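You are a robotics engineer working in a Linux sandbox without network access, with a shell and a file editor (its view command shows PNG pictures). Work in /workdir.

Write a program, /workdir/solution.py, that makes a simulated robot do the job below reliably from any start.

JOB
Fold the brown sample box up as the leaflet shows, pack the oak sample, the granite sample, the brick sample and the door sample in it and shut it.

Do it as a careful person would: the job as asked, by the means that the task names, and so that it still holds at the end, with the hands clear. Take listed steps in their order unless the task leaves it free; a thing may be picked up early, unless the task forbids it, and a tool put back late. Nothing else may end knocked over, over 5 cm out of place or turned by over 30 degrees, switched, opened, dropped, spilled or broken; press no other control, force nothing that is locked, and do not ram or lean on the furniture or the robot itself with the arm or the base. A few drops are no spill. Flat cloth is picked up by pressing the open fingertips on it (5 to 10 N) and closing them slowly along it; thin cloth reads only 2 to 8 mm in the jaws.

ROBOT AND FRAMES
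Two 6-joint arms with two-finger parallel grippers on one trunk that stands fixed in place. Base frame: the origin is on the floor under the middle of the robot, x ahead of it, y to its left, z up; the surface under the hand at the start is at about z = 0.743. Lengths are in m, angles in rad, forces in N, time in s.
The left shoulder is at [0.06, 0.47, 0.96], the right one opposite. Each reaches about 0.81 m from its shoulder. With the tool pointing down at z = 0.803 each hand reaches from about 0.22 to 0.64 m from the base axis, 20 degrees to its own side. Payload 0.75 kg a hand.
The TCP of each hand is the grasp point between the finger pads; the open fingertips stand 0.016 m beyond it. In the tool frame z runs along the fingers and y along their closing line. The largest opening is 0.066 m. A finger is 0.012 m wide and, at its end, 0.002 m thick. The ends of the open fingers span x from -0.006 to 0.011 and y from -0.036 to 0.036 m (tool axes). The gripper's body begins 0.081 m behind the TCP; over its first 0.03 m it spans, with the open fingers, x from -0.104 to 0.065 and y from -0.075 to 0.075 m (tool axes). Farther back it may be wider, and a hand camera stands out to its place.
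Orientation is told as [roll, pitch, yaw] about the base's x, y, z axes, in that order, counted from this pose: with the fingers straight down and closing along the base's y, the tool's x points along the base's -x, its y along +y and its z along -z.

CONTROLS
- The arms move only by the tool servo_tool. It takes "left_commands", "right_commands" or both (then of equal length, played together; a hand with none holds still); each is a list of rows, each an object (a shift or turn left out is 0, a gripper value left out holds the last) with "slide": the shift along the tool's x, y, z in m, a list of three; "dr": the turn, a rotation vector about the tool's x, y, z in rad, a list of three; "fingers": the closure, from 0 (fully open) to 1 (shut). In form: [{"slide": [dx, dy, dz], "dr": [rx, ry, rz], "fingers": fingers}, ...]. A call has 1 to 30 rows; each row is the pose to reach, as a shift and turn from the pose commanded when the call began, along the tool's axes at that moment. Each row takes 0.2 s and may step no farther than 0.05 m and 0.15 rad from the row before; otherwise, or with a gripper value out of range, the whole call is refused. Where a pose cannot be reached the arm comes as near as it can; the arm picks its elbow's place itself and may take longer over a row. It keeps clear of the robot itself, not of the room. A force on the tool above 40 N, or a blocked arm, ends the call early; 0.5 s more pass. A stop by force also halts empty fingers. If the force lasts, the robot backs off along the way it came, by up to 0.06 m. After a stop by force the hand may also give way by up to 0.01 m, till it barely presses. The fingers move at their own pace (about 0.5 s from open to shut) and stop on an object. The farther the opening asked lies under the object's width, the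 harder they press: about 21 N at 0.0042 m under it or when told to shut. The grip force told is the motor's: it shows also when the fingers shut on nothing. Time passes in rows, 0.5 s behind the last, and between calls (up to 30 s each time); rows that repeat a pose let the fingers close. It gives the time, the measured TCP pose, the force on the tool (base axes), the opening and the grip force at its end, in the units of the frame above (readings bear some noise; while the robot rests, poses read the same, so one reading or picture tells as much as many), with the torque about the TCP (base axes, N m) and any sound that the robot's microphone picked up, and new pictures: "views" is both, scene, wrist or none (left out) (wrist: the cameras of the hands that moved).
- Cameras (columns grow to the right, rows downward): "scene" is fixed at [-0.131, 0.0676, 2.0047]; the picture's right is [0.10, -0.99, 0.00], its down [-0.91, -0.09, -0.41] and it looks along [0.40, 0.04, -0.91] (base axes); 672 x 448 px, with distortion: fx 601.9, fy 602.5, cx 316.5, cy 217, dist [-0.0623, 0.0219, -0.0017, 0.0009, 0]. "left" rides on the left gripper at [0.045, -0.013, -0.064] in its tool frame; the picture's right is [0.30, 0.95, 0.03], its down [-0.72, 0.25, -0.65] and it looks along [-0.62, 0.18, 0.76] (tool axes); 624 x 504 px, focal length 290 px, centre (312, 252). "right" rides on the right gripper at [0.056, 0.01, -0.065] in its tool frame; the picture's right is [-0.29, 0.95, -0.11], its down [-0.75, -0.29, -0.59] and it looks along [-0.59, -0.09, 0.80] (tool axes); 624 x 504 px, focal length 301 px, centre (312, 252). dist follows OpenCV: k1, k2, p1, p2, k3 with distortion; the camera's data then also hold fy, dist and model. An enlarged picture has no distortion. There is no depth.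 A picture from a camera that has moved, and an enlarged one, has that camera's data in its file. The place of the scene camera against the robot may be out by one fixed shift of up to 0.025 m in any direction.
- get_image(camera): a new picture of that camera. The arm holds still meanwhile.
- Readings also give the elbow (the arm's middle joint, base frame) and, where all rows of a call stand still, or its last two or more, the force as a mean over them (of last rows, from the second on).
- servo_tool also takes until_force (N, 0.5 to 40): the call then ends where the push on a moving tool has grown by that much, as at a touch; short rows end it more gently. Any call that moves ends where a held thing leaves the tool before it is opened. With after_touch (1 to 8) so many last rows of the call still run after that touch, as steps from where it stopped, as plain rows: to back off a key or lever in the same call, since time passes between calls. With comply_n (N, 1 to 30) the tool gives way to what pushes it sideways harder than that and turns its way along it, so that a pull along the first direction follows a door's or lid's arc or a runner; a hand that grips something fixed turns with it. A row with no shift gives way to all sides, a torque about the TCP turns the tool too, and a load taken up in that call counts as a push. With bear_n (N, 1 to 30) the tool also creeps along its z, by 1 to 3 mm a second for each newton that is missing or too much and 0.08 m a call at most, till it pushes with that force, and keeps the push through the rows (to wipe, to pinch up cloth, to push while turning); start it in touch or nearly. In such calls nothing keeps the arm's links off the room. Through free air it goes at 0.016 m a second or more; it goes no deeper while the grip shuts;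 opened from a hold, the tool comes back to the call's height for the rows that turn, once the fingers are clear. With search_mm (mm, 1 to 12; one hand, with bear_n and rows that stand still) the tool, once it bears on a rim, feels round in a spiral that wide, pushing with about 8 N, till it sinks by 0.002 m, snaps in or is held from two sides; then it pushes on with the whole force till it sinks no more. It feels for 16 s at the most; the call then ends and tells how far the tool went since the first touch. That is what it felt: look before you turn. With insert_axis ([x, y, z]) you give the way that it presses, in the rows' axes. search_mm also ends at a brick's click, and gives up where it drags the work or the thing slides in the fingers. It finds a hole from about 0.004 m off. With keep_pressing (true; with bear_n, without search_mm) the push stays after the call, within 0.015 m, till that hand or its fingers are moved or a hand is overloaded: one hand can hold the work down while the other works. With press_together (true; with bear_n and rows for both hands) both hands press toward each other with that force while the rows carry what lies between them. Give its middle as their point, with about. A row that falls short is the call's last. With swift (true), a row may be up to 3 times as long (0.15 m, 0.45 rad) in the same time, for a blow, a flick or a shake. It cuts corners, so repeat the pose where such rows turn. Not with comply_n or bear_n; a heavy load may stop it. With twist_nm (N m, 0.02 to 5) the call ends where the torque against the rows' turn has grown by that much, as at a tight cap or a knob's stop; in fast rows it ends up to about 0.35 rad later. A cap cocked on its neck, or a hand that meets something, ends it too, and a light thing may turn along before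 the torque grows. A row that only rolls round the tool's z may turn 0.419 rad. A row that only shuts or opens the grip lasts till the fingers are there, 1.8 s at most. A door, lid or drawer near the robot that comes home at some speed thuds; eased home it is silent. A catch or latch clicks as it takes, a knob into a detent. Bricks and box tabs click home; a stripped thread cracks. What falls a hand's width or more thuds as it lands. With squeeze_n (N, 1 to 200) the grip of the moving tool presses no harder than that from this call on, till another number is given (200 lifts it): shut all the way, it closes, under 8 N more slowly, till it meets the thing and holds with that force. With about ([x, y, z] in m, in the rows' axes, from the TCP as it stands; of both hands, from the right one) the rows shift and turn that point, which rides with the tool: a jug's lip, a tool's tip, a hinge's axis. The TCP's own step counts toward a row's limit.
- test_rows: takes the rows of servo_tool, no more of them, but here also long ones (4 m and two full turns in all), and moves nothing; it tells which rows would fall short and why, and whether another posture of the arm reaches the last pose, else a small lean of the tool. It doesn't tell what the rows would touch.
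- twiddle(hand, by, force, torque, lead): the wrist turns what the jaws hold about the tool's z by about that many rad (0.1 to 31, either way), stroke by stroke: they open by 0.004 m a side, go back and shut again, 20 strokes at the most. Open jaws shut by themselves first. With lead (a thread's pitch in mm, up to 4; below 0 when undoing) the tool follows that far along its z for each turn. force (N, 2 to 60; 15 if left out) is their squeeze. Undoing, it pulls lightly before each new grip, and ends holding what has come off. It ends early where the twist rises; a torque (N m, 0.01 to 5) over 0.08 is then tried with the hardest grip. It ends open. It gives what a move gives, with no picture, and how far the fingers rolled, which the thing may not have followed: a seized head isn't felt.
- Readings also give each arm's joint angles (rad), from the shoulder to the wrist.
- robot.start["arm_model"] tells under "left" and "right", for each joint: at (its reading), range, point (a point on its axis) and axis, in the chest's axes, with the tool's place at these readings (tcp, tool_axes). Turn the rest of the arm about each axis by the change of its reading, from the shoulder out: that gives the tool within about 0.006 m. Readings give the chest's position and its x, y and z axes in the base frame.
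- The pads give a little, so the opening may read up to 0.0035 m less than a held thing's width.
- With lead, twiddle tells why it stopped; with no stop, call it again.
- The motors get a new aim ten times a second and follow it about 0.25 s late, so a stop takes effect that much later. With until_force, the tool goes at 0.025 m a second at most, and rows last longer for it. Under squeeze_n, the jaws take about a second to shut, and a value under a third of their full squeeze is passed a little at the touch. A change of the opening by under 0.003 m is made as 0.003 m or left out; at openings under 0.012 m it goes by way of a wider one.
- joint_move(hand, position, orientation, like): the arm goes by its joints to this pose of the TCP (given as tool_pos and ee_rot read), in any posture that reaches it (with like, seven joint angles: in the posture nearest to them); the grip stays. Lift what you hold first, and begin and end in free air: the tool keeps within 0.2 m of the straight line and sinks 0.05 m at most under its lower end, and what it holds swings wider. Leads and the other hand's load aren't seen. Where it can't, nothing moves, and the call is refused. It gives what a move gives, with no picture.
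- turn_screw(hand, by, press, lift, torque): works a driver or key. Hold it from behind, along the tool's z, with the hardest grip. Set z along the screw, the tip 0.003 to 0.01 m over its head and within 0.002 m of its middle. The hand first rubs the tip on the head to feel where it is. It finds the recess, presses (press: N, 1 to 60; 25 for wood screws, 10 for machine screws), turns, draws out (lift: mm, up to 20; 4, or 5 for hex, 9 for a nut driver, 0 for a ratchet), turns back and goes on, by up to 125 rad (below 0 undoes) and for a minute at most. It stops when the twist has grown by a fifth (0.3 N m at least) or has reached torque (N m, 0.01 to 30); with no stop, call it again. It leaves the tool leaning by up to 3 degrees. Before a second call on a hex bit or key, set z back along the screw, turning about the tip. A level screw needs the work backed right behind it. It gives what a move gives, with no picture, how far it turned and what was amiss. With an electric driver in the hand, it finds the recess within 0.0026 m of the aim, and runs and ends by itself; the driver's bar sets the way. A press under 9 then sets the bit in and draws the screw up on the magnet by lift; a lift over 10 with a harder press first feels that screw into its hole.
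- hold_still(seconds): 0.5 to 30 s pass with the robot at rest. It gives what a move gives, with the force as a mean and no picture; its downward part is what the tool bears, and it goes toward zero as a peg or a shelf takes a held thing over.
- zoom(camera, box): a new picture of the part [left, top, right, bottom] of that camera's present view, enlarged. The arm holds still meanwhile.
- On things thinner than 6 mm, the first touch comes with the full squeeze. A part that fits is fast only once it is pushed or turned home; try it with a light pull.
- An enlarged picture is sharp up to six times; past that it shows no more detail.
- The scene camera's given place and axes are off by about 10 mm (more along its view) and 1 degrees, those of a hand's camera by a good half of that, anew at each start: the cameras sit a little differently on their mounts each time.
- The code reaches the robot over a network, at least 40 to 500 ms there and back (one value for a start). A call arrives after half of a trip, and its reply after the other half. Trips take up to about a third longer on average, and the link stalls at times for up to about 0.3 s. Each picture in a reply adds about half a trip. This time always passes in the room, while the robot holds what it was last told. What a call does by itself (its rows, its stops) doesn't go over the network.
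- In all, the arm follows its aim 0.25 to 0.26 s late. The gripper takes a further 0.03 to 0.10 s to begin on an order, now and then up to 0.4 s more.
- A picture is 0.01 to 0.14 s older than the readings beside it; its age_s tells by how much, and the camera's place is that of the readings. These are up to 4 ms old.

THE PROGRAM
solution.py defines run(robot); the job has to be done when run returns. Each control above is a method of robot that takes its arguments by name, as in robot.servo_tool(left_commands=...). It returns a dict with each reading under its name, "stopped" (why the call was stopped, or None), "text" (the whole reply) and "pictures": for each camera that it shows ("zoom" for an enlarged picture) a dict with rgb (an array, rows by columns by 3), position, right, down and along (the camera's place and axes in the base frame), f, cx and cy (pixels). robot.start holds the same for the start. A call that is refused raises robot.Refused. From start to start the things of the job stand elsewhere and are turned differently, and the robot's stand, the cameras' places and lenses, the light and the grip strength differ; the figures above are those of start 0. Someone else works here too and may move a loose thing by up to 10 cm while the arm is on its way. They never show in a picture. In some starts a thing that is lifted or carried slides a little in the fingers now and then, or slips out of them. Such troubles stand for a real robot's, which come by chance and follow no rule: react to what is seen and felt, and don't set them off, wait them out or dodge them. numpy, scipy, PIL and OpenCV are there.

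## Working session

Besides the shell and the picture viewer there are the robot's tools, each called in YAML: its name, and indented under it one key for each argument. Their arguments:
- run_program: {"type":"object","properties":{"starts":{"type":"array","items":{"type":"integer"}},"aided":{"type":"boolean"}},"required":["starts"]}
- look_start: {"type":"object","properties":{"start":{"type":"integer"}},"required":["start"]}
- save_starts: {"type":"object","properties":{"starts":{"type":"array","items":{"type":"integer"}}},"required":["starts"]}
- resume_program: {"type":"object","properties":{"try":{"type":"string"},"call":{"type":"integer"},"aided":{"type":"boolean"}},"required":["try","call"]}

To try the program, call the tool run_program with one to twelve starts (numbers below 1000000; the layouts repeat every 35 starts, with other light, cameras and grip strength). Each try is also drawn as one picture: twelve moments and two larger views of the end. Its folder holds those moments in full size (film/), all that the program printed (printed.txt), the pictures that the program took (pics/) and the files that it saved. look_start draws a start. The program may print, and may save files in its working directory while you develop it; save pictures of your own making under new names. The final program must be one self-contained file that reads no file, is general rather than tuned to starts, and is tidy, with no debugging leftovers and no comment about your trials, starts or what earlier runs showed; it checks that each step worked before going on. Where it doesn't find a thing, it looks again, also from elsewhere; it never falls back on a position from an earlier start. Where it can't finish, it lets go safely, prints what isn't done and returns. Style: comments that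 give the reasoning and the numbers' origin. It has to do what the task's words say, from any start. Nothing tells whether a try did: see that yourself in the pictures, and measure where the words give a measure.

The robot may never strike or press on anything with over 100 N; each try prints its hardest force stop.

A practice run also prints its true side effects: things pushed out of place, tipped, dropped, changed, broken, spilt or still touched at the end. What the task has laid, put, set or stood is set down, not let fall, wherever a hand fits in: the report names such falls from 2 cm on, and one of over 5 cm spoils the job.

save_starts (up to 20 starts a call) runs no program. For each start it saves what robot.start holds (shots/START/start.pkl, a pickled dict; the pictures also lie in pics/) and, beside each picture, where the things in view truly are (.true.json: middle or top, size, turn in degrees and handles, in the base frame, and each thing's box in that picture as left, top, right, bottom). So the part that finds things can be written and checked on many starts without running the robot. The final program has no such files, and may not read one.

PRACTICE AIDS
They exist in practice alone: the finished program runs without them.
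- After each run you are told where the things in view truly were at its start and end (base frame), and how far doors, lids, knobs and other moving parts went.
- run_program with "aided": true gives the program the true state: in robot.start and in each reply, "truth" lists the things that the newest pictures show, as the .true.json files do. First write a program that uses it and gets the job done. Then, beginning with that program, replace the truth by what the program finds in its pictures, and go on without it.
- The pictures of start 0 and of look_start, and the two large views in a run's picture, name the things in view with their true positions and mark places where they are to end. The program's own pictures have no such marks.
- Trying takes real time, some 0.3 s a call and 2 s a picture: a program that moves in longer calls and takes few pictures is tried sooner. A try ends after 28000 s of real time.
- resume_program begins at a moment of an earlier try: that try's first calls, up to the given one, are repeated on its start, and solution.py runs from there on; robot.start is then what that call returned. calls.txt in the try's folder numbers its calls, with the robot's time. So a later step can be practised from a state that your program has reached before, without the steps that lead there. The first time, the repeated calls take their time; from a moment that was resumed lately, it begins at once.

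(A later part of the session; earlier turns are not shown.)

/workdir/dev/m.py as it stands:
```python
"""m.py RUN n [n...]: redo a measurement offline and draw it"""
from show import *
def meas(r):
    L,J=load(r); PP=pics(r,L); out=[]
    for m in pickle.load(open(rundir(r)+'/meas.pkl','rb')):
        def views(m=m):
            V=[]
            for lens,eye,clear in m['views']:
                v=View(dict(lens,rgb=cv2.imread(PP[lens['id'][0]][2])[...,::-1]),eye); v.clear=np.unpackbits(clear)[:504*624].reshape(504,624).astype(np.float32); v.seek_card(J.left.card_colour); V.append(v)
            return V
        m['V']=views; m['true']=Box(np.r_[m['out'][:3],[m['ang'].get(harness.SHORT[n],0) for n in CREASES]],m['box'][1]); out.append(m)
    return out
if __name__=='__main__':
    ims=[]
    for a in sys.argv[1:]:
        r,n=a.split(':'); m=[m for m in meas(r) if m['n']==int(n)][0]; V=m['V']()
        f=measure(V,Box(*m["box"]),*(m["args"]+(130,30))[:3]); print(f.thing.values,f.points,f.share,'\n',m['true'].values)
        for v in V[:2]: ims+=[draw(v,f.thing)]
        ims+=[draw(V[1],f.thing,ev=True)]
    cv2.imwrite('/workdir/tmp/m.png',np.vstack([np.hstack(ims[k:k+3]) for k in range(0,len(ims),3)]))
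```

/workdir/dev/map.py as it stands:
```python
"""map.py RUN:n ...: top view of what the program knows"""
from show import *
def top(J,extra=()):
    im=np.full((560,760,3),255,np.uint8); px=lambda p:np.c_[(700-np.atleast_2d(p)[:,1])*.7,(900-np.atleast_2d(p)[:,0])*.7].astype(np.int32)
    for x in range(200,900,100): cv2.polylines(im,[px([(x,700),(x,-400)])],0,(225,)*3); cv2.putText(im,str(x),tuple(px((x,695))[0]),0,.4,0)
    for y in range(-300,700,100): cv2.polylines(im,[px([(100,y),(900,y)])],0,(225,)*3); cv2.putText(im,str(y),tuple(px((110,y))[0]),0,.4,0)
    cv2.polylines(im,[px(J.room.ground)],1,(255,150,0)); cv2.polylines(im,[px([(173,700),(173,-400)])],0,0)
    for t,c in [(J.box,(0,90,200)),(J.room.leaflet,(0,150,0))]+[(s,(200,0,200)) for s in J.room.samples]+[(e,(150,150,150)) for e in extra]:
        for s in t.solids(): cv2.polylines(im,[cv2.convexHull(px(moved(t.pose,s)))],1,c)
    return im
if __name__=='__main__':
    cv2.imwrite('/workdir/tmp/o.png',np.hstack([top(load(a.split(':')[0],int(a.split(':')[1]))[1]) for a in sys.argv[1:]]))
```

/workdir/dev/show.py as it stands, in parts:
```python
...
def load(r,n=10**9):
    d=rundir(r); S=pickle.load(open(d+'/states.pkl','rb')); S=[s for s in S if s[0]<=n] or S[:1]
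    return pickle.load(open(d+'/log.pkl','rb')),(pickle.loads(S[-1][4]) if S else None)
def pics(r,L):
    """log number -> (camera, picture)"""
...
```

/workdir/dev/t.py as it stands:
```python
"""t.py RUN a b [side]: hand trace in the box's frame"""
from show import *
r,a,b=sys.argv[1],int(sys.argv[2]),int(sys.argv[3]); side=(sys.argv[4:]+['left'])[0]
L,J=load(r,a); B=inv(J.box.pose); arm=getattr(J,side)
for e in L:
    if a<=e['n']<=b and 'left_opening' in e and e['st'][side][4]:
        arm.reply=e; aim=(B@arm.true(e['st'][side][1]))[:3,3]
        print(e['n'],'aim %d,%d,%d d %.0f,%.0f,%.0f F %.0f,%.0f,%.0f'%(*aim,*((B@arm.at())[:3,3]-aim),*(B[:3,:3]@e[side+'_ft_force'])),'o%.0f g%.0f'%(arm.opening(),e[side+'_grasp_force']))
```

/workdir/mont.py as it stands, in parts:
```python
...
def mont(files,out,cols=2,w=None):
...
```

run_program:
  starts: [39,40,42,44,45,46,47,49,52,53]
  aided: true

```text
start 39: the program ran to its end; ended at 2293 s after 957 calls; force stops 0; side effects: none; picture: runs/079_start39/film.png
truly, at the start (base frame, m): brown sample box middle [0.412, 0.201, 0.74], turned -10.0 degrees; oak sample middle [0.541, -0.179, 0.75], turned -23.0 degrees; brown sample box inside top [0.412, 0.203, 0.742], turned -10.0 degrees; granite sample middle [0.547, -0.038, 0.748], turned 138.0 degrees; brick sample middle [0.334, -0.068, 0.749], turned -56.0 degrees; door sample middle [0.338, -0.218, 0.748], turned -74.0 degrees; brown sample box front wall middle [0.393, 0.093, 0.74], turned to -0.0 degrees (shut 90.0, open 0.0); brown sample box wall top middle [0.387, 0.063, 0.74], turned to -0.0 degrees (shut 90.0, open 0.0); brown sample box left front ear middle [0.271, 0.117, 0.74], turned to -0.0 degrees (shut 90.0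, open 0.0); brown sample box inner wall middle [0.382, 0.033, 0.74], turned to -0.0 degrees (shut 90.0, open 0.0); brown sample box left side middle [0.29, 0.223, 0.74], turned to 0.0 degrees (shut 90.0, open 0.0); brown sample box right front ear middle [0.515, 0.073, 0.74], turned to -0.0 degrees (shut 90.0, open 0.0); brown sample box right side middle [0.534, 0.179, 0.74], turned to 0.0 degrees (shut 90.0, open 0.0); brown sample box back wall middle [0.431, 0.309, 0.74], turned to -0.0 degrees (shut 90.0, open 0.0); brown sample box left back ear middle [0.309, 0.329, 0.74], turned to 0.0 degrees (shut 90.0, open 0.0); brown sample box right back ear middle [0.553, 0.285, 0.74], turned to 0.0 degrees (shut 90.0, open 0.0)
truly, at the end (base frame, m): brown sample box back wall middle [0.408, 0.36, 0.768], turned to 87.9 degrees (shut 90.0, open 0.0); brown sample box lid middle [0.428, 0.287, 0.792], turned to 94.4 degrees (shut 90.0, open 0.0); brown sample box left lid wing middle [0.341, 0.261, 0.771], turned to 95.1 degrees (shut 90.0, open 0.0); brown sample box left side middle [0.336, 0.255, 0.768], turned to 89.7 degrees (shut 90.0, open 0.0); brown sample box right lid wing middle [0.514, 0.308, 0.771], turned to 98.1 degrees (shut 90.0, open 0.0); brown sample box wall top middle [0.45, 0.205, 0.796], turned to 82.1 degrees (shut 90.0, open 0.0); brown sample box right side middle [0.523, 0.306, 0.768], turned to 89.7 degrees (shut 90.0, open 0.0); brown sample box inner wall middle [0.449, 0.209, 0.769], turned to 97.1 degrees (shut 90.0, open 0.0); brown sample box front wall middle [0.451, 0.202, 0.768], turned to 89.5 degrees (shut 90.0, open 0.0)
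truly, parts that move: brown sample box front wall turns from 90 (shut) to 0 (open) degrees: -0 at the start, -0.1 to 90.5 on the way, 89.5 at the end; brown sample box wall top turns from 90 (shut) to 0 (open) degrees: -0 at the start, -0 to 97.5 on the way, 82.1 at the end; brown sample box left front ear turns from 90 (shut) to 0 (open) degrees: -0 at the start, -20.1 to 142.2 on the way, 89.6 at the end; brown sample box inner wall turns from 90 (shut) to 0 (open) degrees: -0 at the start, -0 to 109 on the way, 97.1 at the end; brown sample box left side turns from 90 (shut) to 0 (open) degrees: 0 at the start, 0 to 145 on the way, 89.7 at the end; brown sample box right front ear turns from 90 (shut) to 0 (open) degrees: -0 at the start, -18.8 to 140.9 on the way, 89.6 at the end; brown sample box right side turns from 90 (shut) to 0 (open) degrees: 0 at the start, 0 to 144.5 on the way, 89.7 at the end; brown sample box back wall turns from 90 (shut) to 0 (open) degrees: -0 at the start, -2 to 90.3 on the way, 87.9 at the end

start 40: the program ran to its end; ended at 963 s after 403 calls; force stops 3, the hardest at 40 N; side effects: sample box left side is still touched; sample box left back ear is still touched; picture: runs/079_start40/film.png
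truly, at the start (base frame, m): brown sample box middle [0.272, 0.373, 0.741], turned 15.0 degrees; oak sample middle [0.224, 0.11, 0.751], turned -34.0 degrees; brown sample box inside top [0.271, 0.374, 0.743], turned 15.0 degrees; granite sample middle [0.481, 0.004, 0.749], turned -130.0 degrees; brick sample middle [0.347, 0.022, 0.75], turned 6.0 degrees; door sample middle [0.418, 0.178, 0.749], turned -130.0 degrees; brown sample box inner wall middle [0.316, 0.208, 0.741], turned to -0.0 degrees (shut 90.0, open 0.0); brown sample box right side middle [0.392, 0.405, 0.741], turned to 0.0 degrees (shut 90.0, open 0.0); brown sample box wall top middle [0.308, 0.237, 0.741], turned to -0.0 degrees (shut 90.0, open 0.0); brown sample box right back ear middle [0.364, 0.509, 0.741], turned to 0.0 degrees (shut 90.0, open 0.0); brown sample box front wall middle [0.3, 0.267, 0.741], turned to -0.0 degrees (shut 90.0, open 0.0); brown sample box back wall middle [0.244, 0.478, 0.741], turned to -0.0 degrees (shut 90.0, open 0.0); brown sample box right front ear middle [0.42, 0.301, 0.741], turned to -0.0 degrees (shut 90.0, open 0.0); leaflet middle [0.599, 0.392, 0.872], turned -74.0 degrees; brown sample box right lid wing middle [0.325, 0.611, 0.741], turned to 0.0 degrees (shut 90.0, open 0.0); brown sample box lid middle [0.217, 0.578, 0.741], turned to 0.0 degrees (shut 90.0, open 0.0)
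truly, at the end (base frame, m): brown sample box middle [0.282, 0.377, 0.755], turned 75.0 degrees; oak sample middle [0.224, 0.11, 0.751], turned -34.0 degrees; brown sample box inside top [0.28, 0.378, 0.757], turned 75.0 degrees; granite sample middle [0.481, 0.004, 0.749], turned -130.0 degrees; brick sample middle [0.347, 0.022, 0.75], turned 6.0 degrees; door sample middle [0.546, 0.109, 0.749], turned -89.0 degrees; brown sample box left side middle [0.249, 0.262, 0.771], turned to 33.6 degrees (shut 90.0, open 0.0); brown sample box left front ear middle [0.352, 0.235, 0.786], turned to 0.2 degrees (shut 90.0, open 0.0); brown sample box front wall middle [0.387, 0.349, 0.772], turned to 0.7 degrees (shut 90.0, open 0.0); brown sample box wall top middle [0.416, 0.341, 0.777], turned to 1.3 degrees (shut 90.0, open 0.0); brown sample box inner wall middle [0.445, 0.333, 0.783], turned to 1.3 degrees (shut 90.0, open 0.0); brown sample box right side middle [0.303, 0.469, 0.782], turned to 94.6 degrees (shut 90.0, open 0.0); brown sample box right front ear middle [0.406, 0.446, 0.798], turned to -8.8 degrees (shut 90.0, open 0.0); brown sample box right back ear middle [0.203, 0.504, 0.767], turned to -15.9 degrees (shut 90.0, open 0.0); leaflet middle [0.599, 0.392, 0.872], turned -74.0 degrees; air scrubber switch middle [0.475, -0.198, 0.612], turned to -0.0 degrees (shut 0.0, open 50.0)
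truly, parts that move: brown sample box inner wall turns from 90 (shut) to 0 (open) degrees: -0 at the start, -0 to 1.8 on the way, 1.3 at the end; brown sample box right side turns from 90 (shut) to 0 (open) degrees: 0 at the start, 0 to 145.5 on the way, 94.6 at the end; brown sample box wall top turns from 90 (shut) to 0 (open) degrees: -0 at the start, -0 to 1.8 on the way, 1.3 at the end; brown sample box right back ear turns from 90 (shut) to 0 (open) degrees: 0 at the start, -21.6 to 0 on the way, -15.9 at the end; brown sample box front wall turns from 90 (shut) to 0 (open) degrees: -0 at the start, -0.1 to 1.6 on the way, 0.7 at the end; brown sample box back wall turns from 90 (shut) to 0 (open) degrees: -0 at the start, -0.1 to 6.4 on the way, 6.1 at the end; brown sample box right front ear turns from 90 (shut) to 0 (open) degrees: -0 at the start, -21.4 to -0 on the way, -8.8 at the end; brown sample box right lid wing turns from 90 (shut) to 0 (open) degrees: 0 at the start, 0 to 0.1 on the way, 0.1 at the end

start 42: the program ran to its end; ended at 2238 s after 903 calls; force stops 0; side effects: none; picture: runs/079_start42/film.png
truly, at the start (base frame, m): brown sample box middle [0.438, 0.31, 0.739], turned 7.0 degrees; oak sample middle [0.417, -0.06, 0.748], turned -166.0 degrees; brown sample box inside top [0.438, 0.312, 0.74], turned 7.0 degrees; granite sample middle [0.258, -0.12, 0.748], turned -95.0 degrees; brick sample middle [0.321, -0.036, 0.747], turned 161.0 degrees; door sample middle [0.562, -0.124, 0.747], turned 103.0 degrees; brown sample box left front ear middle [0.33, 0.187, 0.739], turned to -0.0 degrees (shut 90.0, open 0.0); brown sample box left side middle [0.315, 0.294, 0.739], turned to 0.0 degrees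 (shut 90.0, open 0.0); brown sample box front wall middle [0.453, 0.202, 0.739], turned to -0.0 degrees (shut 90.0, open 0.0); brown sample box wall top middle [0.457, 0.171, 0.739], turned to -0.0 degrees (shut 90.0, open 0.0); brown sample box inner wall middle [0.461, 0.141, 0.739], turned to -0.0 degrees (shut 90.0, open 0.0); brown sample box left back ear middle [0.302, 0.401, 0.739], turned to 0.0 degrees (shut 90.0, open 0.0); brown sample box back wall middle [0.424, 0.419, 0.739], turned to -0.0 degrees (shut 90.0, open 0.0); brown sample box right front ear middle [0.575, 0.22, 0.739], turned to -0.0 degrees (shut 90.0, open 0.0); brown sample box right side middle [0.562, 0.326, 0.739], turned to 0.0 degrees (shut 90.0, open 0.0); brown sample box right back ear middle [0.547, 0.433, 0.739], turned to 0.0 degrees (shut 90.0, open 0.0)
truly, at the end (base frame, m): brown sample box back wall middle [0.379, 0.362, 0.767], turned to 87.9 degrees (shut 90.0, open 0.0); brown sample box lid middle [0.398, 0.289, 0.791], turned to 94.5 degrees (shut 90.0, open 0.0); brown sample box right lid wing middle [0.485, 0.308, 0.769], turned to 97.4 degrees (shut 90.0, open 0.0); brown sample box right side middle [0.493, 0.306, 0.767], turned to 89.7 degrees (shut 90.0, open 0.0); brown sample box wall top middle [0.419, 0.206, 0.794], turned to 84.3 degrees (shut 90.0, open 0.0); brown sample box inner wall middle [0.418, 0.209, 0.768], turned to 95.0 degrees (shut 90.0, open 0.0); air scrubber switch middle [0.394, -0.347, 0.61], turned to -0.0 degrees (shut 0.0, open 50.0)
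truly, parts that move: brown sample box left front ear turns from 90 (shut) to 0 (open) degrees: -0 at the start, -22 to 140.5 on the way, 89.6 at the end; brown sample box left side turns from 90 (shut) to 0 (open) degrees: 0 at the start, 0 to 145.7 on the way, 89.7 at the end; brown sample box front wall turns from 90 (shut) to 0 (open) degrees: -0 at the start, -0.1 to 90.6 on the way, 89.5 at the end; brown sample box wall top turns from 90 (shut) to 0 (open) degrees: -0 at the start, -0 to 97.8 on the way, 84.3 at the end; brown sample box inner wall turns from 90 (shut) to 0 (open) degrees: -0 at the start, -0.1 to 108.6 on the way, 95 at the end; brown sample box left back ear turns from 90 (shut) to 0 (open) degrees: 0 at the start, -22.3 to 149 on the way, 89.5 at the end; brown sample box back wall turns from 90 (shut) to 0 (open) degrees: -0 at the start, -2 to 90.6 on the way, 87.9 at the end; brown sample box right front ear turns from 90 (shut) to 0 (open) degrees: -0 at the start, -22.6 to 140 on the way, 89.6 at the end

start 44: the program ran to its end; ended at 2363 s after 993 calls; force stops 0; side effects: none; picture: runs/079_start44/film.png
truly, at the start (base frame, m): brown sample box middle [0.374, 0.169, 0.739], turned 12.0 degrees; oak sample middle [0.455, -0.081, 0.749], turned -154.0 degrees; brown sample box inside top [0.374, 0.17, 0.74], turned 12.0 degrees; granite sample middle [0.353, -0.097, 0.747], turned -83.0 degrees; brick sample middle [0.376, -0.216, 0.747], turned 25.0 degrees; door sample middle [0.602, -0.145, 0.746], turned 61.0 degrees; brown sample box back wall middle [0.352, 0.276, 0.739], turned to -0.0 degrees (shut 90.0, open 0.0); brown sample box left side middle [0.253, 0.143, 0.739], turned to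 0.0 degrees (shut 90.0, open 0.0); brown sample box right side middle [0.496, 0.195, 0.739], turned to 0.0 degrees (shut 90.0, open 0.0); brown sample box front wall middle [0.397, 0.062, 0.739], turned to -0.0 degrees (shut 90.0, open 0.0); brown sample box left back ear middle [0.231, 0.248, 0.739], turned to 0.0 degrees (shut 90.0, open 0.0); brown sample box right back ear middle [0.473, 0.3, 0.739], turned to 0.0 degrees (shut 90.0, open 0.0); brown sample box wall top middle [0.404, 0.032, 0.739], turned to -0.0 degrees (shut 90.0, open 0.0); brown sample box left front ear middle [0.276, 0.038, 0.739], turned to -0.0 degrees (shut 90.0, open 0.0); brown sample box right front ear middle [0.518, 0.089, 0.739], turned to -0.0 degrees (shut 90.0, open 0.0); brown sample box lid middle [0.33, 0.377, 0.739], turned to 0.0 degrees (shut 90.0, open 0.0)
truly, at the end (base frame, m): brown sample box back wall middle [0.359, 0.346, 0.767], turned to 88.0 degrees (shut 90.0, open 0.0); brown sample box lid middle [0.378, 0.273, 0.791], turned to 94.4 degrees (shut 90.0, open 0.0); brown sample box left lid wing middle [0.289, 0.248, 0.769], turned to 90.6 degrees (shut 90.0, open 0.0); brown sample box left side middle [0.286, 0.242, 0.767], turned to 89.7 degrees (shut 90.0, open 0.0); brown sample box right lid wing middle [0.467, 0.293, 0.769], turned to 91.4 degrees (shut 90.0, open 0.0); brown sample box right side middle [0.473, 0.291, 0.767], turned to 89.7 degrees (shut 90.0, open 0.0); brown sample box wall top middle [0.399, 0.19, 0.794], turned to 83.4 degrees (shut 90.0, open 0.0); brown sample box lid flap middle [0.397, 0.198, 0.765], turned to 85.5 degrees (shut 90.0, open 0.0); brown sample box inner wall middle [0.398, 0.194, 0.768], turned to 95.8 degrees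 (shut 90.0, open 0.0); brown sample box front wall middle [0.4, 0.187, 0.767], turned to 89.5 degrees (shut 90.0, open 0.0); air scrubber switch middle [0.507, -0.42, 0.61], turned to -0.0 degrees (shut 0.0, open 50.0)
truly, parts that move: brown sample box back wall turns from 90 (shut) to 0 (open) degrees: -0 at the start, -2 to 90 on the way, 88 at the end; brown sample box left side turns from 90 (shut) to 0 (open) degrees: 0 at the start, 0 to 145.3 on the way, 89.7 at the end; brown sample box right side turns from 90 (shut) to 0 (open) degrees: 0 at the start, 0 to 146.1 on the way, 89.7 at the end; brown sample box front wall turns from 90 (shut) to 0 (open) degrees: -0 at the start, -1.1 to 90.6 on the way, 89.5 at the end; brown sample box left back ear turns from 90 (shut) to 0 (open) degrees: 0 at the start, -21.1 to 149.8 on the way, 89.5 at the end; brown sample box right back ear turns from 90 (shut) to 0 (open) degrees: 0 at the start, -23.5 to 147.9 on the way, 89.5 at the end; brown sample box wall top turns from 90 (shut) to 0 (open) degrees: -0 at the start, -0 to 97.9 on the way, 83.4 at the end; brown sample box left front ear turns from 90 (shut) to 0 (open) degrees: -0 at the start, -20.9 to 140.9 on the way, 89.6 at the end

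start 45: the program ran to its end; ended at 2428 s after 868 calls; force stops 0; side effects: none; picture: runs/079_start45/film.png
truly, at the start (base frame, m): brown sample box middle [0.423, 0.291, 0.741], turned 9.0 degrees; oak sample middle [0.287, 0.071, 0.75], turned -29.0 degrees; brown sample box inside top [0.423, 0.292, 0.742], turned 9.0 degrees; granite sample middle [0.424, -0.006, 0.75], turned -90.0 degrees; brick sample middle [0.646, 0.113, 0.749], turned 13.0 degrees; door sample middle [0.538, -0.031, 0.748], turned -27.0 degrees; brown sample box back wall middle [0.406, 0.399, 0.741], turned to -0.0 degrees (shut 90.0, open 0.0); brown sample box right back ear middle [0.529, 0.417, 0.741], turned to 0.0 degrees (shut 90.0, open 0.0); brown sample box right side middle [0.546, 0.31, 0.741], turned to 0.0 degrees (shut 90.0, open 0.0); brown sample box left back ear middle [0.284, 0.377, 0.741], turned to 0.0 degrees (shut 90.0, open 0.0); brown sample box left side middle [0.301, 0.271, 0.741], turned to 0.0 degrees (shut 90.0, open 0.0); brown sample box lid middle [0.389, 0.501, 0.741], turned to 0.0 degrees (shut 90.0, open 0.0); brown sample box front wall middle [0.441, 0.183, 0.741], turned to -0.0 degrees (shut 90.0, open 0.0); leaflet middle [0.68, 0.453, 0.872], turned -82.0 degrees; brown sample box left front ear middle [0.318, 0.165, 0.741], turned to -0.0 degrees (shut 90.0, open 0.0); brown sample box right lid wing middle [0.501, 0.523, 0.741], turned to 0.0 degrees (shut 90.0, open 0.0)
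truly, at the end (base frame, m): brown sample box back wall middle [0.373, 0.359, 0.769], turned to 87.8 degrees (shut 90.0, open 0.0); brown sample box lid middle [0.403, 0.29, 0.793], turned to 94.5 degrees (shut 90.0, open 0.0); brown sample box left lid wing middle [0.32, 0.252, 0.772], turned to 92.8 degrees (shut 90.0, open 0.0); brown sample box left side middle [0.317, 0.245, 0.769], turned to 89.7 degrees (shut 90.0, open 0.0); brown sample box right lid wing middle [0.488, 0.323, 0.772], turned to 90.9 degrees (shut 90.0, open 0.0); brown sample box right side middle [0.495, 0.321, 0.769], turned to 89.7 degrees (shut 90.0, open 0.0); brown sample box wall top middle [0.436, 0.211, 0.797], turned to 82.1 degrees (shut 90.0, open 0.0); brown sample box inner wall middle [0.435, 0.214, 0.77], turned to 97.1 degrees (shut 90.0, open 0.0); brown sample box front wall middle [0.438, 0.208, 0.769], turned to 89.5 degrees (shut 90.0, open 0.0); leaflet middle [0.68, 0.453, 0.872], turned -82.0 degrees
truly, parts that move: brown sample box back wall turns from 90 (shut) to 0 (open) degrees: -0 at the start, -2 to 90.8 on the way, 87.8 at the end; brown sample box right back ear turns from 90 (shut) to 0 (open) degrees: 0 at the start, -25.8 to 148.4 on the way, 89.5 at the end; brown sample box right side turns from 90 (shut) to 0 (open) degrees: 0 at the start, 0 to 147 on the way, 89.7 at the end; brown sample box left back ear turns from 90 (shut) to 0 (open) degrees: 0 at the start, -21 to 148.7 on the way, 89.5 at the end; brown sample box left side turns from 90 (shut) to 0 (open) degrees: 0 at the start, 0 to 145.2 on the way, 89.7 at the end; brown sample box lid turns from 90 (shut) to 0 (open) degrees: 0 at the start, -2 to 94.5 on the way, 94.5 at the end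; brown sample box front wall turns from 90 (shut) to 0 (open) degrees: -0 at the start, -0.4 to 90.5 on the way, 89.5 at the end; brown sample box left front ear turns from 90 (shut) to 0 (open) degrees: -0 at the start, -20.8 to 141.1 on the way, 89.6 at the end

start 46: the program ran to its end; ended at 2760 s after 1158 calls; force stops 0; side effects: none; picture: runs/079_start46/film.png
truly, at the start (base frame, m): brown sample box middle [0.407, 0.134, 0.733], turned 0.0 degrees; oak sample middle [0.626, -0.083, 0.742], turned 39.0 degrees; brown sample box inside top [0.407, 0.135, 0.734], turned 0.0 degrees; granite sample middle [0.425, -0.229, 0.742], turned -29.0 degrees; brick sample middle [0.386, -0.139, 0.741], turned -52.0 degrees; door sample middle [0.524, -0.229, 0.74], turned -112.0 degrees; brown sample box inner wall middle [0.407, -0.037, 0.733], turned to -0.0 degrees (shut 90.0, open 0.0); brown sample box left side middle [0.282, 0.133, 0.733], turned to 0.0 degrees (shut 90.0, open 0.0); brown sample box wall top middle [0.407, -0.007, 0.733], turned to -0.0 degrees (shut 90.0, open 0.0); brown sample box left front ear middle [0.283, 0.026, 0.733], turned to -0.0 degrees (shut 90.0, open 0.0); brown sample box front wall middle [0.407, 0.024, 0.733], turned to -0.0 degrees (shut 90.0, open 0.0); brown sample box left back ear middle [0.282, 0.241, 0.733], turned to 0.0 degrees (shut 90.0, open 0.0); brown sample box back wall middle [0.406, 0.243, 0.733], turned to -0.0 degrees (shut 90.0, open 0.0); brown sample box right side middle [0.531, 0.134, 0.733], turned to 0.0 degrees (shut 90.0, open 0.0); brown sample box right front ear middle [0.531, 0.026, 0.733], turned to -0.0 degrees (shut 90.0, open 0.0); brown sample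 box right back ear middle [0.53, 0.241, 0.733], turned to 0.0 degrees (shut 90.0, open 0.0)
truly, at the end (base frame, m): brown sample box back wall middle [0.38, 0.355, 0.76], turned to 87.8 degrees (shut 90.0, open 0.0); brown sample box lid middle [0.398, 0.281, 0.785], turned to 94.4 degrees (shut 90.0, open 0.0); brown sample box left lid wing middle [0.311, 0.257, 0.763], turned to 94.1 degrees (shut 90.0, open 0.0); brown sample box left side middle [0.306, 0.251, 0.76], turned to 89.7 degrees (shut 90.0, open 0.0); brown sample box right lid wing middle [0.486, 0.3, 0.763], turned to 97.5 degrees (shut 90.0, open 0.0); brown sample box wall top middle [0.419, 0.198, 0.788], turned to 82.7 degrees (shut 90.0, open 0.0); brown sample box right side middle [0.494, 0.298, 0.76], turned to 89.7 degrees (shut 90.0, open 0.0); brown sample box inner wall middle [0.418, 0.202, 0.761], turned to 96.5 degrees (shut 90.0, open 0.0); brown sample box front wall middle [0.42, 0.195, 0.76], turned to 89.5 degrees (shut 90.0, open 0.0); air scrubber switch middle [0.44, -0.43, 0.603], turned to -0.0 degrees (shut 0.0, open 50.0)
truly, parts that move: brown sample box inner wall turns from 90 (shut) to 0 (open) degrees: -0 at the start, -0 to 108.3 on the way, 96.5 at the end; brown sample box left side turns from 90 (shut) to 0 (open) degrees: 0 at the start, 0 to 144.2 on the way, 89.7 at the end; brown sample box wall top turns from 90 (shut) to 0 (open) degrees: -0 at the start, -0 to 97.5 on the way, 82.7 at the end; brown sample box left front ear turns from 90 (shut) to 0 (open) degrees: -0 at the start, -18 to 141.4 on the way, 89.6 at the end; brown sample box front wall turns from 90 (shut) to 0 (open) degrees: -0 at the start, -0.4 to 90.5 on the way, 89.5 at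 the end; brown sample box left back ear turns from 90 (shut) to 0 (open) degrees: 0 at the start, -18.2 to 149 on the way, 89.5 at the end; brown sample box back wall turns from 90 (shut) to 0 (open) degrees: -0 at the start, -2.1 to 90.5 on the way, 87.8 at the end; brown sample box right side turns from 90 (shut) to 0 (open) degrees: 0 at the start, 0 to 143.4 on the way, 89.7 at the end

start 47: the program ran to its end; ended at 3045 s after 1150 calls; force stops 2, the hardest at 40 N; side effects: none; picture: runs/079_start47/film.png
truly, at the start (base frame, m): brown sample box middle [0.375, 0.388, 0.732], turned 13.0 degrees; oak sample middle [0.322, 0.025, 0.741], turned -145.0 degrees; brown sample box inside top [0.374, 0.389, 0.734], turned 13.0 degrees; granite sample middle [0.509, 0.095, 0.741], turned -120.0 degrees; brick sample middle [0.425, 0.074, 0.74], turned 78.0 degrees; door sample middle [0.504, 0.0, 0.739], turned 82.0 degrees; brown sample box back wall middle [0.349, 0.494, 0.732], turned to -0.0 degrees (shut 90.0, open 0.0); brown sample box left back ear middle [0.229, 0.464, 0.732], turned to 0.0 degrees (shut 90.0, open 0.0); brown sample box lid middle [0.325, 0.595, 0.732], turned to 0.0 degrees (shut 90.0, open 0.0); brown sample box right back ear middle [0.47, 0.521, 0.732], turned to 0.0 degrees (shut 90.0, open 0.0); brown sample box left side middle [0.254, 0.359, 0.732], turned to 0.0 degrees (shut 90.0, open 0.0); brown sample box right side middle [0.496, 0.416, 0.732], turned to 0.0 degrees (shut 90.0, open 0.0); brown sample box left lid wing middle [0.214, 0.572, 0.732], turned to 0.0 degrees (shut 90.0, open 0.0); brown sample box right lid wing middle [0.435, 0.625, 0.732], turned to 0.0 degrees (shut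 90.0, open 0.0); leaflet middle [0.613, 0.527, 0.863], turned -79.0 degrees; brown sample box front wall middle [0.4, 0.281, 0.732], turned to -0.0 degrees (shut 90.0, open 0.0)
truly, at the end (base frame, m): brown sample box middle [0.405, 0.285, 0.732], turned 14.0 degrees; brown sample box back wall middle [0.385, 0.365, 0.76], turned to 87.8 degrees (shut 90.0, open 0.0); brown sample box lid middle [0.403, 0.292, 0.784], turned to 94.5 degrees (shut 90.0, open 0.0); brown sample box left lid wing middle [0.315, 0.268, 0.763], turned to 91.7 degrees (shut 90.0, open 0.0); brown sample box left side middle [0.311, 0.262, 0.76], turned to 89.7 degrees (shut 90.0, open 0.0); brown sample box wall top middle [0.423, 0.209, 0.788], turned to 82.6 degrees (shut 90.0, open 0.0); brown sample box right side middle [0.498, 0.308, 0.76], turned to 89.7 degrees (shut 90.0, open 0.0); brown sample box lid flap middle [0.421, 0.217, 0.758], turned to 85.3 degrees (shut 90.0, open 0.0); brown sample box inner wall middle [0.422, 0.213, 0.761], turned to 96.6 degrees (shut 90.0, open 0.0); brown sample box front wall middle [0.424, 0.206, 0.76], turned to 89.5 degrees (shut 90.0, open 0.0); leaflet middle [0.613, 0.527, 0.863], turned -79.0 degrees
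truly, parts that move: brown sample box back wall turns from 90 (shut) to 0 (open) degrees: -0 at the start, -2.1 to 87.8 on the way, 87.8 at the end; brown sample box left back ear turns from 90 (shut) to 0 (open) degrees: 0 at the start, -19.1 to 148.3 on the way, 89.5 at the end; brown sample box lid turns from 90 (shut) to 0 (open) degrees: 0 at the start, -1.5 to 94.6 on the way, 94.5 at the end; brown sample box right back ear turns from 90 (shut) to 0 (open) degrees: 0 at the start, -26 to 147.3 on the way, 89.5 at the end; brown sample box left side turns from 90 (shut) to 0 (open) degrees: 0 at the start, 0 to 144.4 on the way, 89.7 at the end; brown sample box right side turns from 90 (shut) to 0 (open) degrees: 0 at the start, 0 to 147 on the way, 89.7 at the end; brown sample box left lid wing turns from 90 (shut) to 0 (open) degrees: 0 at the start, 0 to 155.8 on the way, 91.7 at the end; brown sample box right lid wing turns from 90 (shut) to 0 (open) degrees: 0 at the start, 0 to 159.2 on the way, 91.6 at the end

start 49: the program ran to its end; ended at 2322 s after 943 calls; force stops 0; side effects: none; picture: runs/079_start49/film.png
truly, at the start (base frame, m): brown sample box middle [0.447, 0.251, 0.747], turned -31.0 degrees; oak sample middle [0.422, -0.026, 0.756], turned 108.0 degrees; brown sample box inside top [0.448, 0.253, 0.749], turned -31.0 degrees; granite sample middle [0.342, -0.046, 0.756], turned -63.0 degrees; brick sample middle [0.534, -0.006, 0.755], turned 133.0 degrees; door sample middle [0.494, -0.169, 0.755], turned -30.0 degrees; brown sample box left front ear middle [0.285, 0.223, 0.747], turned to -0.0 degrees (shut 90.0, open 0.0); brown sample box front wall middle [0.391, 0.157, 0.747], turned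 to -0.0 degrees (shut 90.0, open 0.0); brown sample box left side middle [0.341, 0.315, 0.747], turned to 0.0 degrees (shut 90.0, open 0.0); brown sample box wall top middle [0.375, 0.131, 0.747], turned to -0.0 degrees (shut 90.0, open 0.0); brown sample box inner wall middle [0.359, 0.105, 0.747], turned to -0.0 degrees (shut 90.0, open 0.0); brown sample box left back ear middle [0.396, 0.407, 0.747], turned to 0.0 degrees (shut 90.0, open 0.0); brown sample box back wall middle [0.503, 0.345, 0.747], turned to -0.0 degrees (shut 90.0, open 0.0); brown sample box right front ear middle [0.498, 0.095, 0.747], turned to -0.0 degrees (shut 90.0, open 0.0); brown sample box right side middle [0.554, 0.187, 0.747], turned to 0.0 degrees (shut 90.0, open 0.0); brown sample box right back ear middle [0.609, 0.28, 0.747], turned to 0.0 degrees (shut 90.0, open 0.0)
truly, at the end (base frame, m): brown sample box middle [0.451, 0.261, 0.747], turned -15.0 degrees; brown sample box left back ear middle [0.407, 0.354, 0.775], turned to 89.6 degrees (shut 90.0, open 0.0); brown sample box left lid wing middle [0.365, 0.289, 0.778], turned to 95.0 degrees (shut 90.0, open 0.0); brown sample box left side middle [0.358, 0.286, 0.775], turned to 89.7 degrees (shut 90.0, open 0.0); brown sample box back wall middle [0.473, 0.34, 0.775], turned to 87.9 degrees (shut 90.0, open 0.0); brown sample box lid middle [0.453, 0.267, 0.799], turned to 94.6 degrees (shut 90.0, open 0.0); brown sample box wall top middle [0.43, 0.185, 0.803], turned to 83.7 degrees (shut 90.0, open 0.0); brown sample box lid flap middle [0.432, 0.193, 0.772], turned to 85.3 degrees (shut 90.0, open 0.0); brown sample box inner wall middle [0.431, 0.189, 0.776], turned to 95.5 degrees (shut 90.0, open 0.0);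 brown sample box front wall middle [0.429, 0.182, 0.775], turned to 89.5 degrees (shut 90.0, open 0.0); brown sample box right lid wing middle [0.538, 0.242, 0.778], turned to 98.7 degrees (shut 90.0, open 0.0); brown sample box right side middle [0.544, 0.235, 0.775], turned to 89.7 degrees (shut 90.0, open 0.0); air scrubber switch middle [0.491, -0.379, 0.618], turned to -0.0 degrees (shut 0.0, open 50.0)
truly, parts that move: brown sample box left front ear turns from 90 (shut) to 0 (open) degrees: -0 at the start, -19.4 to 141.5 on the way, 89.6 at the end; brown sample box front wall turns from 90 (shut) to 0 (open) degrees: -0 at the start, -1.2 to 90.6 on the way, 89.5 at the end; brown sample box left side turns from 90 (shut) to 0 (open) degrees: 0 at the start, 0 to 144.7 on the way, 89.7 at the end; brown sample box wall top turns from 90 (shut) to 0 (open) degrees: -0 at the start, -0 to 97.5 on the way, 83.7 at the end; brown sample box inner wall turns from 90 (shut) to 0 (open) degrees: -0 at the start, -0 to 106.8 on the way, 95.5 at the end; brown sample box left back ear turns from 90 (shut) to 0 (open) degrees: 0 at the start, -19.7 to 147.6 on the way, 89.6 at the end; brown sample box back wall turns from 90 (shut) to 0 (open) degrees: -0 at the start, -2 to 90.5 on the way, 87.9 at the end; brown sample box right front ear turns from 90 (shut) to 0 (open) degrees: -0 at the start, -22.3 to 140.3 on the way, 89.6 at the end

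start 52: the program ran to its end; ended at 2538 s after 1024 calls; force stops 0; side effects: none; picture: runs/079_start52/film.png
truly, at the start (base frame, m): brown sample box middle [0.347, 0.178, 0.743], turned 23.0 degrees; oak sample middle [0.428, -0.057, 0.752], turned -87.0 degrees; brown sample box inside top [0.346, 0.179, 0.744], turned 23.0 degrees; granite sample middle [0.622, -0.159, 0.751], turned 40.0 degrees; brick sample middle [0.317, -0.082, 0.751], turned 179.0 degrees; door sample middle [0.369, -0.159, 0.75], turned -166.0 degrees; brown sample box front wall middle [0.39, 0.078, 0.743], turned to -0.0 degrees (shut 90.0, open 0.0); brown sample box left side middle [0.233, 0.128, 0.743], turned to 0.0 degrees (shut 90.0, open 0.0); brown sample box wall top middle [0.402, 0.049, 0.743], turned to -0.0 degrees (shut 90.0, open 0.0); brown sample box left front ear middle [0.276, 0.03, 0.743], turned to -0.0 degrees (shut 90.0, open 0.0); brown sample box inner wall middle [0.415, 0.021, 0.743], turned to -0.0 degrees (shut 90.0, open 0.0); brown sample box back wall middle [0.303, 0.278, 0.743], turned to -0.0 degrees (shut 90.0, open 0.0); brown sample box right side middle [0.461, 0.227, 0.743], turned to 0.0 degrees (shut 90.0, open 0.0); brown sample box right front ear middle [0.503, 0.128, 0.743], turned to -0.0 degrees (shut 90.0, open 0.0); brown sample box left back ear middle [0.19, 0.227, 0.743], turned to 0.0 degrees (shut 90.0, open 0.0); brown sample box right back ear middle [0.418, 0.326, 0.743], turned to 0.0 degrees (shut 90.0, open 0.0)
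truly, at the end (base frame, m): brown sample box back wall middle [0.362, 0.339, 0.77], turned to 87.9 degrees (shut 90.0, open 0.0); brown sample box lid middle [0.38, 0.266, 0.795], turned to 94.5 degrees (shut 90.0, open 0.0); brown sample box left lid wing middle [0.293, 0.242, 0.773], turned to 95.7 degrees (shut 90.0, open 0.0); brown sample box left side middle [0.287, 0.236, 0.77], turned to 89.7 degrees (shut 90.0, open 0.0); brown sample box right lid wing middle [0.467, 0.284, 0.773], turned to 96.7 degrees (shut 90.0, open 0.0); brown sample box right side middle [0.475, 0.281, 0.77], turned to 89.7 degrees (shut 90.0, open 0.0); brown sample box wall top middle [0.4, 0.182, 0.798], turned to 83.7 degrees (shut 90.0, open 0.0); brown sample box lid flap middle [0.398, 0.191, 0.769], turned to 85.4 degrees (shut 90.0, open 0.0); brown sample box inner wall middle [0.399, 0.186, 0.771], turned to 95.5 degrees (shut 90.0, open 0.0); brown sample box front wall middle [0.4, 0.179, 0.77], turned to 89.5 degrees (shut 90.0, open 0.0); air scrubber switch middle [0.47, -0.426, 0.614], turned to -0.0 degrees (shut 0.0, open 50.0)
truly, parts that move: brown sample box front wall turns from 90 (shut) to 0 (open) degrees: -0 at the start, -2 to 90.7 on the way, 89.5 at the end; brown sample box left side turns from 90 (shut) to 0 (open) degrees: 0 at the start, 0 to 145.6 on the way, 89.7 at the end; brown sample box wall top turns from 90 (shut) to 0 (open) degrees: -0 at the start, -0 to 97.3 on the way, 83.7 at the end; brown sample box left front ear turns from 90 (shut) to 0 (open) degrees: -0 at the start, -21.7 to 141.5 on the way, 89.6 at the end; brown sample box inner wall turns from 90 (shut) to 0 (open) degrees: -0 at the start, -0 to 110 on the way, 95.5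 at the end; brown sample box back wall turns from 90 (shut) to 0 (open) degrees: -0 at the start, -2 to 90.8 on the way, 87.9 at the end; brown sample box right side turns from 90 (shut) to 0 (open) degrees: 0 at the start, 0 to 146.2 on the way, 89.7 at the end; brown sample box right front ear turns from 90 (shut) to 0 (open) degrees: -0 at the start, -23.3 to 140.5 on the way, 89.6 at the end

start 53: the program ran to its end; ended at 2358 s after 998 calls; force stops 0; side effects: none; picture: runs/079_start53/film.png
truly, at the start (base frame, m): brown sample box middle [0.289, 0.169, 0.744], turned -8.0 degrees; oak sample middle [0.448, -0.122, 0.755], turned 119.0 degrees; brown sample box inside top [0.289, 0.171, 0.746], turned -8.0 degrees; granite sample middle [0.219, -0.158, 0.752], turned -102.0 degrees; brick sample middle [0.334, -0.098, 0.753], turned -133.0 degrees; door sample middle [0.399, -0.235, 0.751], turned 139.0 degrees; brown sample box front wall middle [0.274, 0.061, 0.744], turned to -0.0 degrees (shut 90.0, open 0.0); brown sample box wall top middle [0.269, 0.031, 0.744], turned to -0.0 degrees (shut 90.0, open 0.0); brown sample box inner wall middle [0.265, 0.0, 0.744], turned to -0.0 degrees (shut 90.0, open 0.0); brown sample box right front ear middle [0.397, 0.045, 0.744], turned to -0.0 degrees (shut 90.0, open 0.0); brown sample box right side middle [0.412, 0.152, 0.744], turned to 0.0 degrees (shut 90.0, open 0.0); brown sample box left side middle [0.166, 0.187, 0.744], turned to 0.0 degrees (shut 90.0, open 0.0); brown sample box back wall middle [0.305, 0.277, 0.744], turned to -0.0 degrees (shut 90.0, open 0.0); brown sample box right back ear middle [0.427, 0.258, 0.744], turned to 0.0 degrees (shut 90.0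, open 0.0); brown sample box left back ear middle [0.182, 0.293, 0.744], turned to 0.0 degrees (shut 90.0, open 0.0); leaflet middle [0.635, 0.166, 0.876], turned -96.0 degrees
truly, at the end (base frame, m): brown sample box back wall middle [0.375, 0.302, 0.772], turned to 87.9 degrees (shut 90.0, open 0.0); brown sample box lid middle [0.388, 0.227, 0.796], turned to 94.5 degrees (shut 90.0, open 0.0); brown sample box left lid wing middle [0.299, 0.209, 0.775], turned to 94.3 degrees (shut 90.0, open 0.0); brown sample box left side middle [0.294, 0.204, 0.772], turned to 89.7 degrees (shut 90.0, open 0.0); brown sample box right lid wing middle [0.477, 0.24, 0.775], turned to 96.0 degrees (shut 90.0, open 0.0); brown sample box right side middle [0.484, 0.237, 0.772], turned to 89.7 degrees (shut 90.0, open 0.0); brown sample box wall top middle [0.402, 0.143, 0.8], turned to 84.1 degrees (shut 90.0, open 0.0); brown sample box inner wall middle [0.401, 0.147, 0.773], turned to 95.1 degrees (shut 90.0, open 0.0); brown sample box front wall middle [0.403, 0.14, 0.772], turned to 89.5 degrees (shut 90.0, open 0.0); air scrubber switch middle [0.326, -0.459, 0.615], turned to -0.0 degrees (shut 0.0, open 50.0)
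truly, parts that move: brown sample box front wall turns from 90 (shut) to 0 (open) degrees: -0 at the start, -0.5 to 90.5 on the way, 89.5 at the end; brown sample box wall top turns from 90 (shut) to 0 (open) degrees: -0 at the start, -0 to 97.5 on the way, 84.1 at the end; brown sample box inner wall turns from 90 (shut) to 0 (open) degrees: -0 at the start, -0 to 109.3 on the way, 95.1 at the end; brown sample box right front ear turns from 90 (shut) to 0 (open) degrees: -0 at the start, -24 to 141.3 on the way, 89.6 at the end; brown sample box right side turns from 90 (shut) to 0 (open) degrees: 0 at the start, 0 to 146.4 on the way, 89.7 at the end; brown sample box left side turns from 90 (shut) to 0 (open) degrees: 0 at the start, 0 to 145.2 on the way, 89.7 at the end; brown sample box back wall turns from 90 (shut) to 0 (open) degrees: -0 at the start, -2 to 90.6 on the way, 87.9 at the end; brown sample box right back ear turns from 90 (shut) to 0 (open) degrees: 0 at the start, -24.3 to 147.4 on the way, 89.5 at the end
```

```bash
cd /workdir; ./sb 079; awk '$1>=80' runs/079_start40/log.txt | sed -E 's/ +/ /g; s/ [0-9]+s / /' | cut -c1-130 | head -75
```

```text
== start39: 957 DONE 426 278 15.1 (d-4,-3,0 t0);
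== start40: 334 bend the fingers have not got hold of the card;349 bend the fingers have not got hold of the card;363 bend the fingers have not got hold of the card;373 bend force 40 N;388 bend force 40 N;403 bend force 40 N;403 FAILED  GiveUp(Setback('force 40 N;
== start42: 903 DONE 396 281 14.6 (d-3,-1,1 t0);
== start44: 993 DONE 385 264 13.7 (d6,-2,-0 t0);
== start45: 868 DONE 401 284 23.4 (d-5,1,0 t0);
== start46: 1158 DONE 396 279 14.1 (d-4,4,0 t0);
== start47: 734 bear force 40 N;763 bear force 40 N;873 take a sample is no longer where it was;1026 shut the lid does not stay shut;1088 shut the lid does not stay shut;1150 DONE 399 288 14.5 (d-6,3,0 t0);
== start49: 832 take the fingers have not got hold of a sample;943 DONE 442 258 -15.3 (d-9,-3,-0 t0);
== start52: 1024 DONE 388 263 14.2 (d7,4,1 t0);
== start53: 861 take the fingers have not got hold of a sample;998 DONE 397 219 8.9 (d8,-1,-1 t0);
80 lay_elsewhere [423. 176. 50.] 
80 take left [423. 176. 50.] [1. 0. 6.]
87 carry left [550. 101. 746.]
98 fold_flap far side 84.5 88 152
98 pry_up far side
98 choose [277. 369. 14.] 0 1 lee 13
129 look 273 369 14.0 (d5,-4,-1 t0) rs=5/5 n167 0.99 F30
129 pry_up far side
129 choose [273. 369. 14.] 0 1 lee 9
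154 look 267 369 13.4 (d6,-4,-1 t0) rs=11/10 n172 0.99 F31
154 pry_up far side
154 choose [305. 360. 13.] 0 1 lee 21
154 slide_to [305. 360. 13.4]
167 look 303 359 13.9 (d6,-5,-1 t0) n163 0.99 F25
167 choose [303. 359. 14.] 0 1 lee 20
194 STOP stopped in row 6 (left hand): the held thing left the tool; the commanded pose is now the measured one
203 look 293 357 13.5 (d6,-5,-1 t0) rs=25/25 n171 0.98 F34
203 bend far side 146.7
203 choose [320. 340. 13.] 0 1 lee 13
203 slide_to [320. 340. 13.5]
215 look 319 342 13.6 (d5,-5,-0 t0) n158 0.99 F29
215 choose [319. 342. 14.] 0 1 lee 14
230 look 318 341 13.5 (d6,-6,-1 t0) rs=87/86 rfe=-9/-9 rbe=-11/-9 n152 0.96 F15
230 fold_flap near side 84.5 88 152
230 pry_up near side
230 choose [335. 280. 48.] 16 -1 lee 9
230 slide_to [335. 280. 48.]
233 in_place 0.65
242 look 333 284 47.8 (d3,-3,-0 t0) n345 0.87 F6
242 choose [333. 284. 48.] 16 -1 lee 6
268 look 335 286 48.6 (d3,-3,-0 t0) ls=10/12 n348 0.88 F31
268 pry_up near side
268 choose [335. 286. 49.] 16 -1 lee 7
297 look 337 290 49.0 (d4,-2,-1 t0) ls=14/16 n347 0.88 F31
297 pry_up near side
297 choose [337. 290. 49.] 8 -1 lee 4
326 look 340 295 48.6 (d4,-2,-0 t0) ls=18/20 n362 0.89 F30
326 bend near side 146.7
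326 choose [340. 295. 49.] 8 -1 lee 1
334 SETBACK in bend the fingers have not got hold of the card
334 let_go 
339 look 316 318 55.0 (d4,-2,-1 t0) ls=23/24 n277 0.83 F17
339 fold_flap near side 84.5 88 152
339 bend near side 146.7
339 choose [316. 318. 55.] 16 -1 lee 3
349 SETBACK in bend the fingers have not got hold of the card
349 let_go 
354 look 294 352 66.1 (d5,-2,-1 t0) n255 0.86 F31
354 fold_flap near side 84.5 88 152
354 bend near side 146.7
354 choose [294. 352. 66.] 16 -1 lee 1
363 SETBACK in bend the fingers have not got hold of the card
363 let_go 
368 look 284 378 73.2 (d4,-2,-1 t0) ls=20/21 rbe=-11/-6 n258 0.88 F38
368 fold_flap near side 84.5 88 152
368 bend near side 146.7
368 choose [284. 378. 73.] 16 -1 lee -2
373 STOP stopped in row 30 (left hand): the force on the tool passed its limit at 40 N (the readings are from after the
373 SETBACK in bend stopped in row 30 (left hand): the force on the tool passed its limit at 40 N (the readings are from
373 let_go 
384 look 285 377 73.5 (d5,-2,-0 t0) ls=22/24 rbe=-8/-9 n567 0.80 F6
384 fold_flap near side 84.5 88 152
384 bend near side 146.7
384 choose [285. 377. 74.] 8 -1 lee -2
386 in_place 0.75
388 STOP stopped in row 30 (left hand): the force on the tool passed its limit at 40 N (the readings are from after the
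388 SETBACK in bend stopped in row 30 (left hand): the force on the tool passed its limit at 40 N (the readings are from
388 let_go 
399 look 286 375 73.5 (d6,-2,-0 t0) n556 0.79 F7
399 fold_flap near side 84.5 88 152
399 bend near side 146.7
399 choose [286. 375. 74.] 8 -1 lee -2
401 in_place 0.74
403 STOP stopped in row 30 (left hand): the force on the tool passed its limit at 40 N (the readings are from after the
403 SETBACK in bend stopped in row 30 (left hand): the force on the tool passed its limit at 40 N (the readings are from
```

```bash
cd /workdir; for d in runs/079_*; do printf "%s " ${d##*t}; grep -A14 "tip_forward" $d/log.txt | grep -m1 -B1 "look.* fw=" | sed -E 's/ +/ /g; s/^[0-9]+ [0-9]+s //; s/look.*t[0-9]+\)//; s/ n[0-9]+ .*//' | tr '\n' ' '; grep -A8 "roll_front" $d/log.txt | grep choose | head -1| sed -E 's/ +/ /g; s/^[0-9]+ [0-9]+s //'; done
```

```text
39 choose [440. 358. -8.] 16 1 lee 8  fw=39/39 rs=82/83 lfe=85/81 choose [440. 360. -8.] 0 -1 lee 18
40 42 choose [440. 260. -16.] 16 1 lee 18  fw=43/43 rs=82/84 choose [410. 280. -16.] 0 -1 lee 17
44 choose [423. 359. -9.] 16 1 lee 16  fw=44/44 rs=82/84 choose [416. 327. -8.] 0 -1 lee 29
45 choose [396. 458. 8.] 16 1 lee 6  fw=42/43 rs=83/84 choose [405. 425. 10.] 0 -1 lee 29
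46 choose [470. 297. -9.] 16 1 lee 17  fw=39/40 rs=83/84 lfe=85/81 choose [440. 320. -16.] 0 -1 lee 18
47 choose [369. 433. 11.] 16 1 lee -3  fw=42/43 rs=83/85 lfe=81/82 choose [375. 401. 12.] 0 -1 lee 6
49 choose [458. 300. -16.] 16 1 lee 20  fw=42/42 rs=83/83 choose [452. 267. -15.] -16 -1 lee 20
52 choose [409. 337. -9.] 16 1 lee 6  fw=44/44 rs=83/84 choose [403. 304. -8.] 0 -1 lee 17
53 choose [394. 357. -8.] 16 1 lee 5  fw=40/40 rs=84/84 ls=85/86 choose [389. 323. -8.] 0 -1 lee 15
```

```bash
cd /workdir; ./py dev/t.py 079_start40 326 350; grep -A6 "fold_flap near side" runs/077_start5/log.txt | grep choose | head -3; ls runs/079_start40/film; cat > dev/d.py <<'E'
from show import *
from map import top
r='079_start40'; L,J=load(r,326); PP=pics(r,L); ns=[n for n in sorted(PP) if 322<n<342]; print(ns)
mont([top(J)]+[PP[n][2] for n in ns[1:4]]+sorted(glob.glob('/workdir/runs/079_start40/film/*'))[-3:-1],'/workdir/tmp/o.png',3,520)
E
./py dev/d.py
```

```text
327 aim -126,0,28 d -2,1,67 F 0,4,0 o66 g0
328 aim -126,0,28 d 0,-1,0 F -1,-1,2 o66 g0
330 aim -126,0,28 d 1,-0,-1 F -1,-1,1 o59 g0
331 aim -96,0,42 d -22,0,-5 F -9,-7,-12 o22 g22
332 aim -96,0,42 d -17,1,-3 F -12,-7,-9 o22 g22
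333 aim -96,0,42 d -16,1,-3 F -12,-7,-9 o22 g22
335 aim -96,-6,87 d -1,-2,-2 F 1,1,-2 o52 g0
336 aim -29,17,163 d -1,-2,1 F 2,-4,-1 o66 g0
338 aim -154,30,181 d -1,-2,1 F -1,-3,-0 o66 g0
340 aim -124,18,30 d -0,-1,-1 F -0,-1,2 o66 g0
342 aim -124,18,30 d -0,-1,-2 F 0,1,2 o53 g0
343 aim -124,18,30 d -1,-1,-2 F -1,-1,-1 o53 g0
344 aim -124,18,30 d -0,2,-2 F 0,-2,-3 o53 g0
345 aim -124,18,30 d 1,2,-2 F -0,-4,-3 o53 g0
346 aim -124,18,30 d 1,1,-0 F -0,-3,-2 o53 g0
347 aim -93,22,40 d -27,1,-9 F -13,-12,-23 o23 g22
348 aim -93,22,40 d -24,1,-7 F -18,-12,-23 o23 g22
349 aim -93,22,40 d -13,2,-4 F -11,-9,-16 o23 g22
350 aim -92,9,84 d -1,-1,-0 F 0,1,-2 o53 g0
200 490s    choose [395. 300.  24.] 0 1 lee 0
212 522s    choose [394. 304.  23.] 0 1 lee 2
281 650s    choose [402. 303.  22.] 0 1 lee -3
00_0s.png
01_34s.png
02_66s.png
03_102s.png
04_159s.png
05_231s.png
06_292s.png
07_409s.png
08_584s.png
09_769s.png
10_856s.png
11_963s.png
[324, 326, 329, 337, 339, 341]
```

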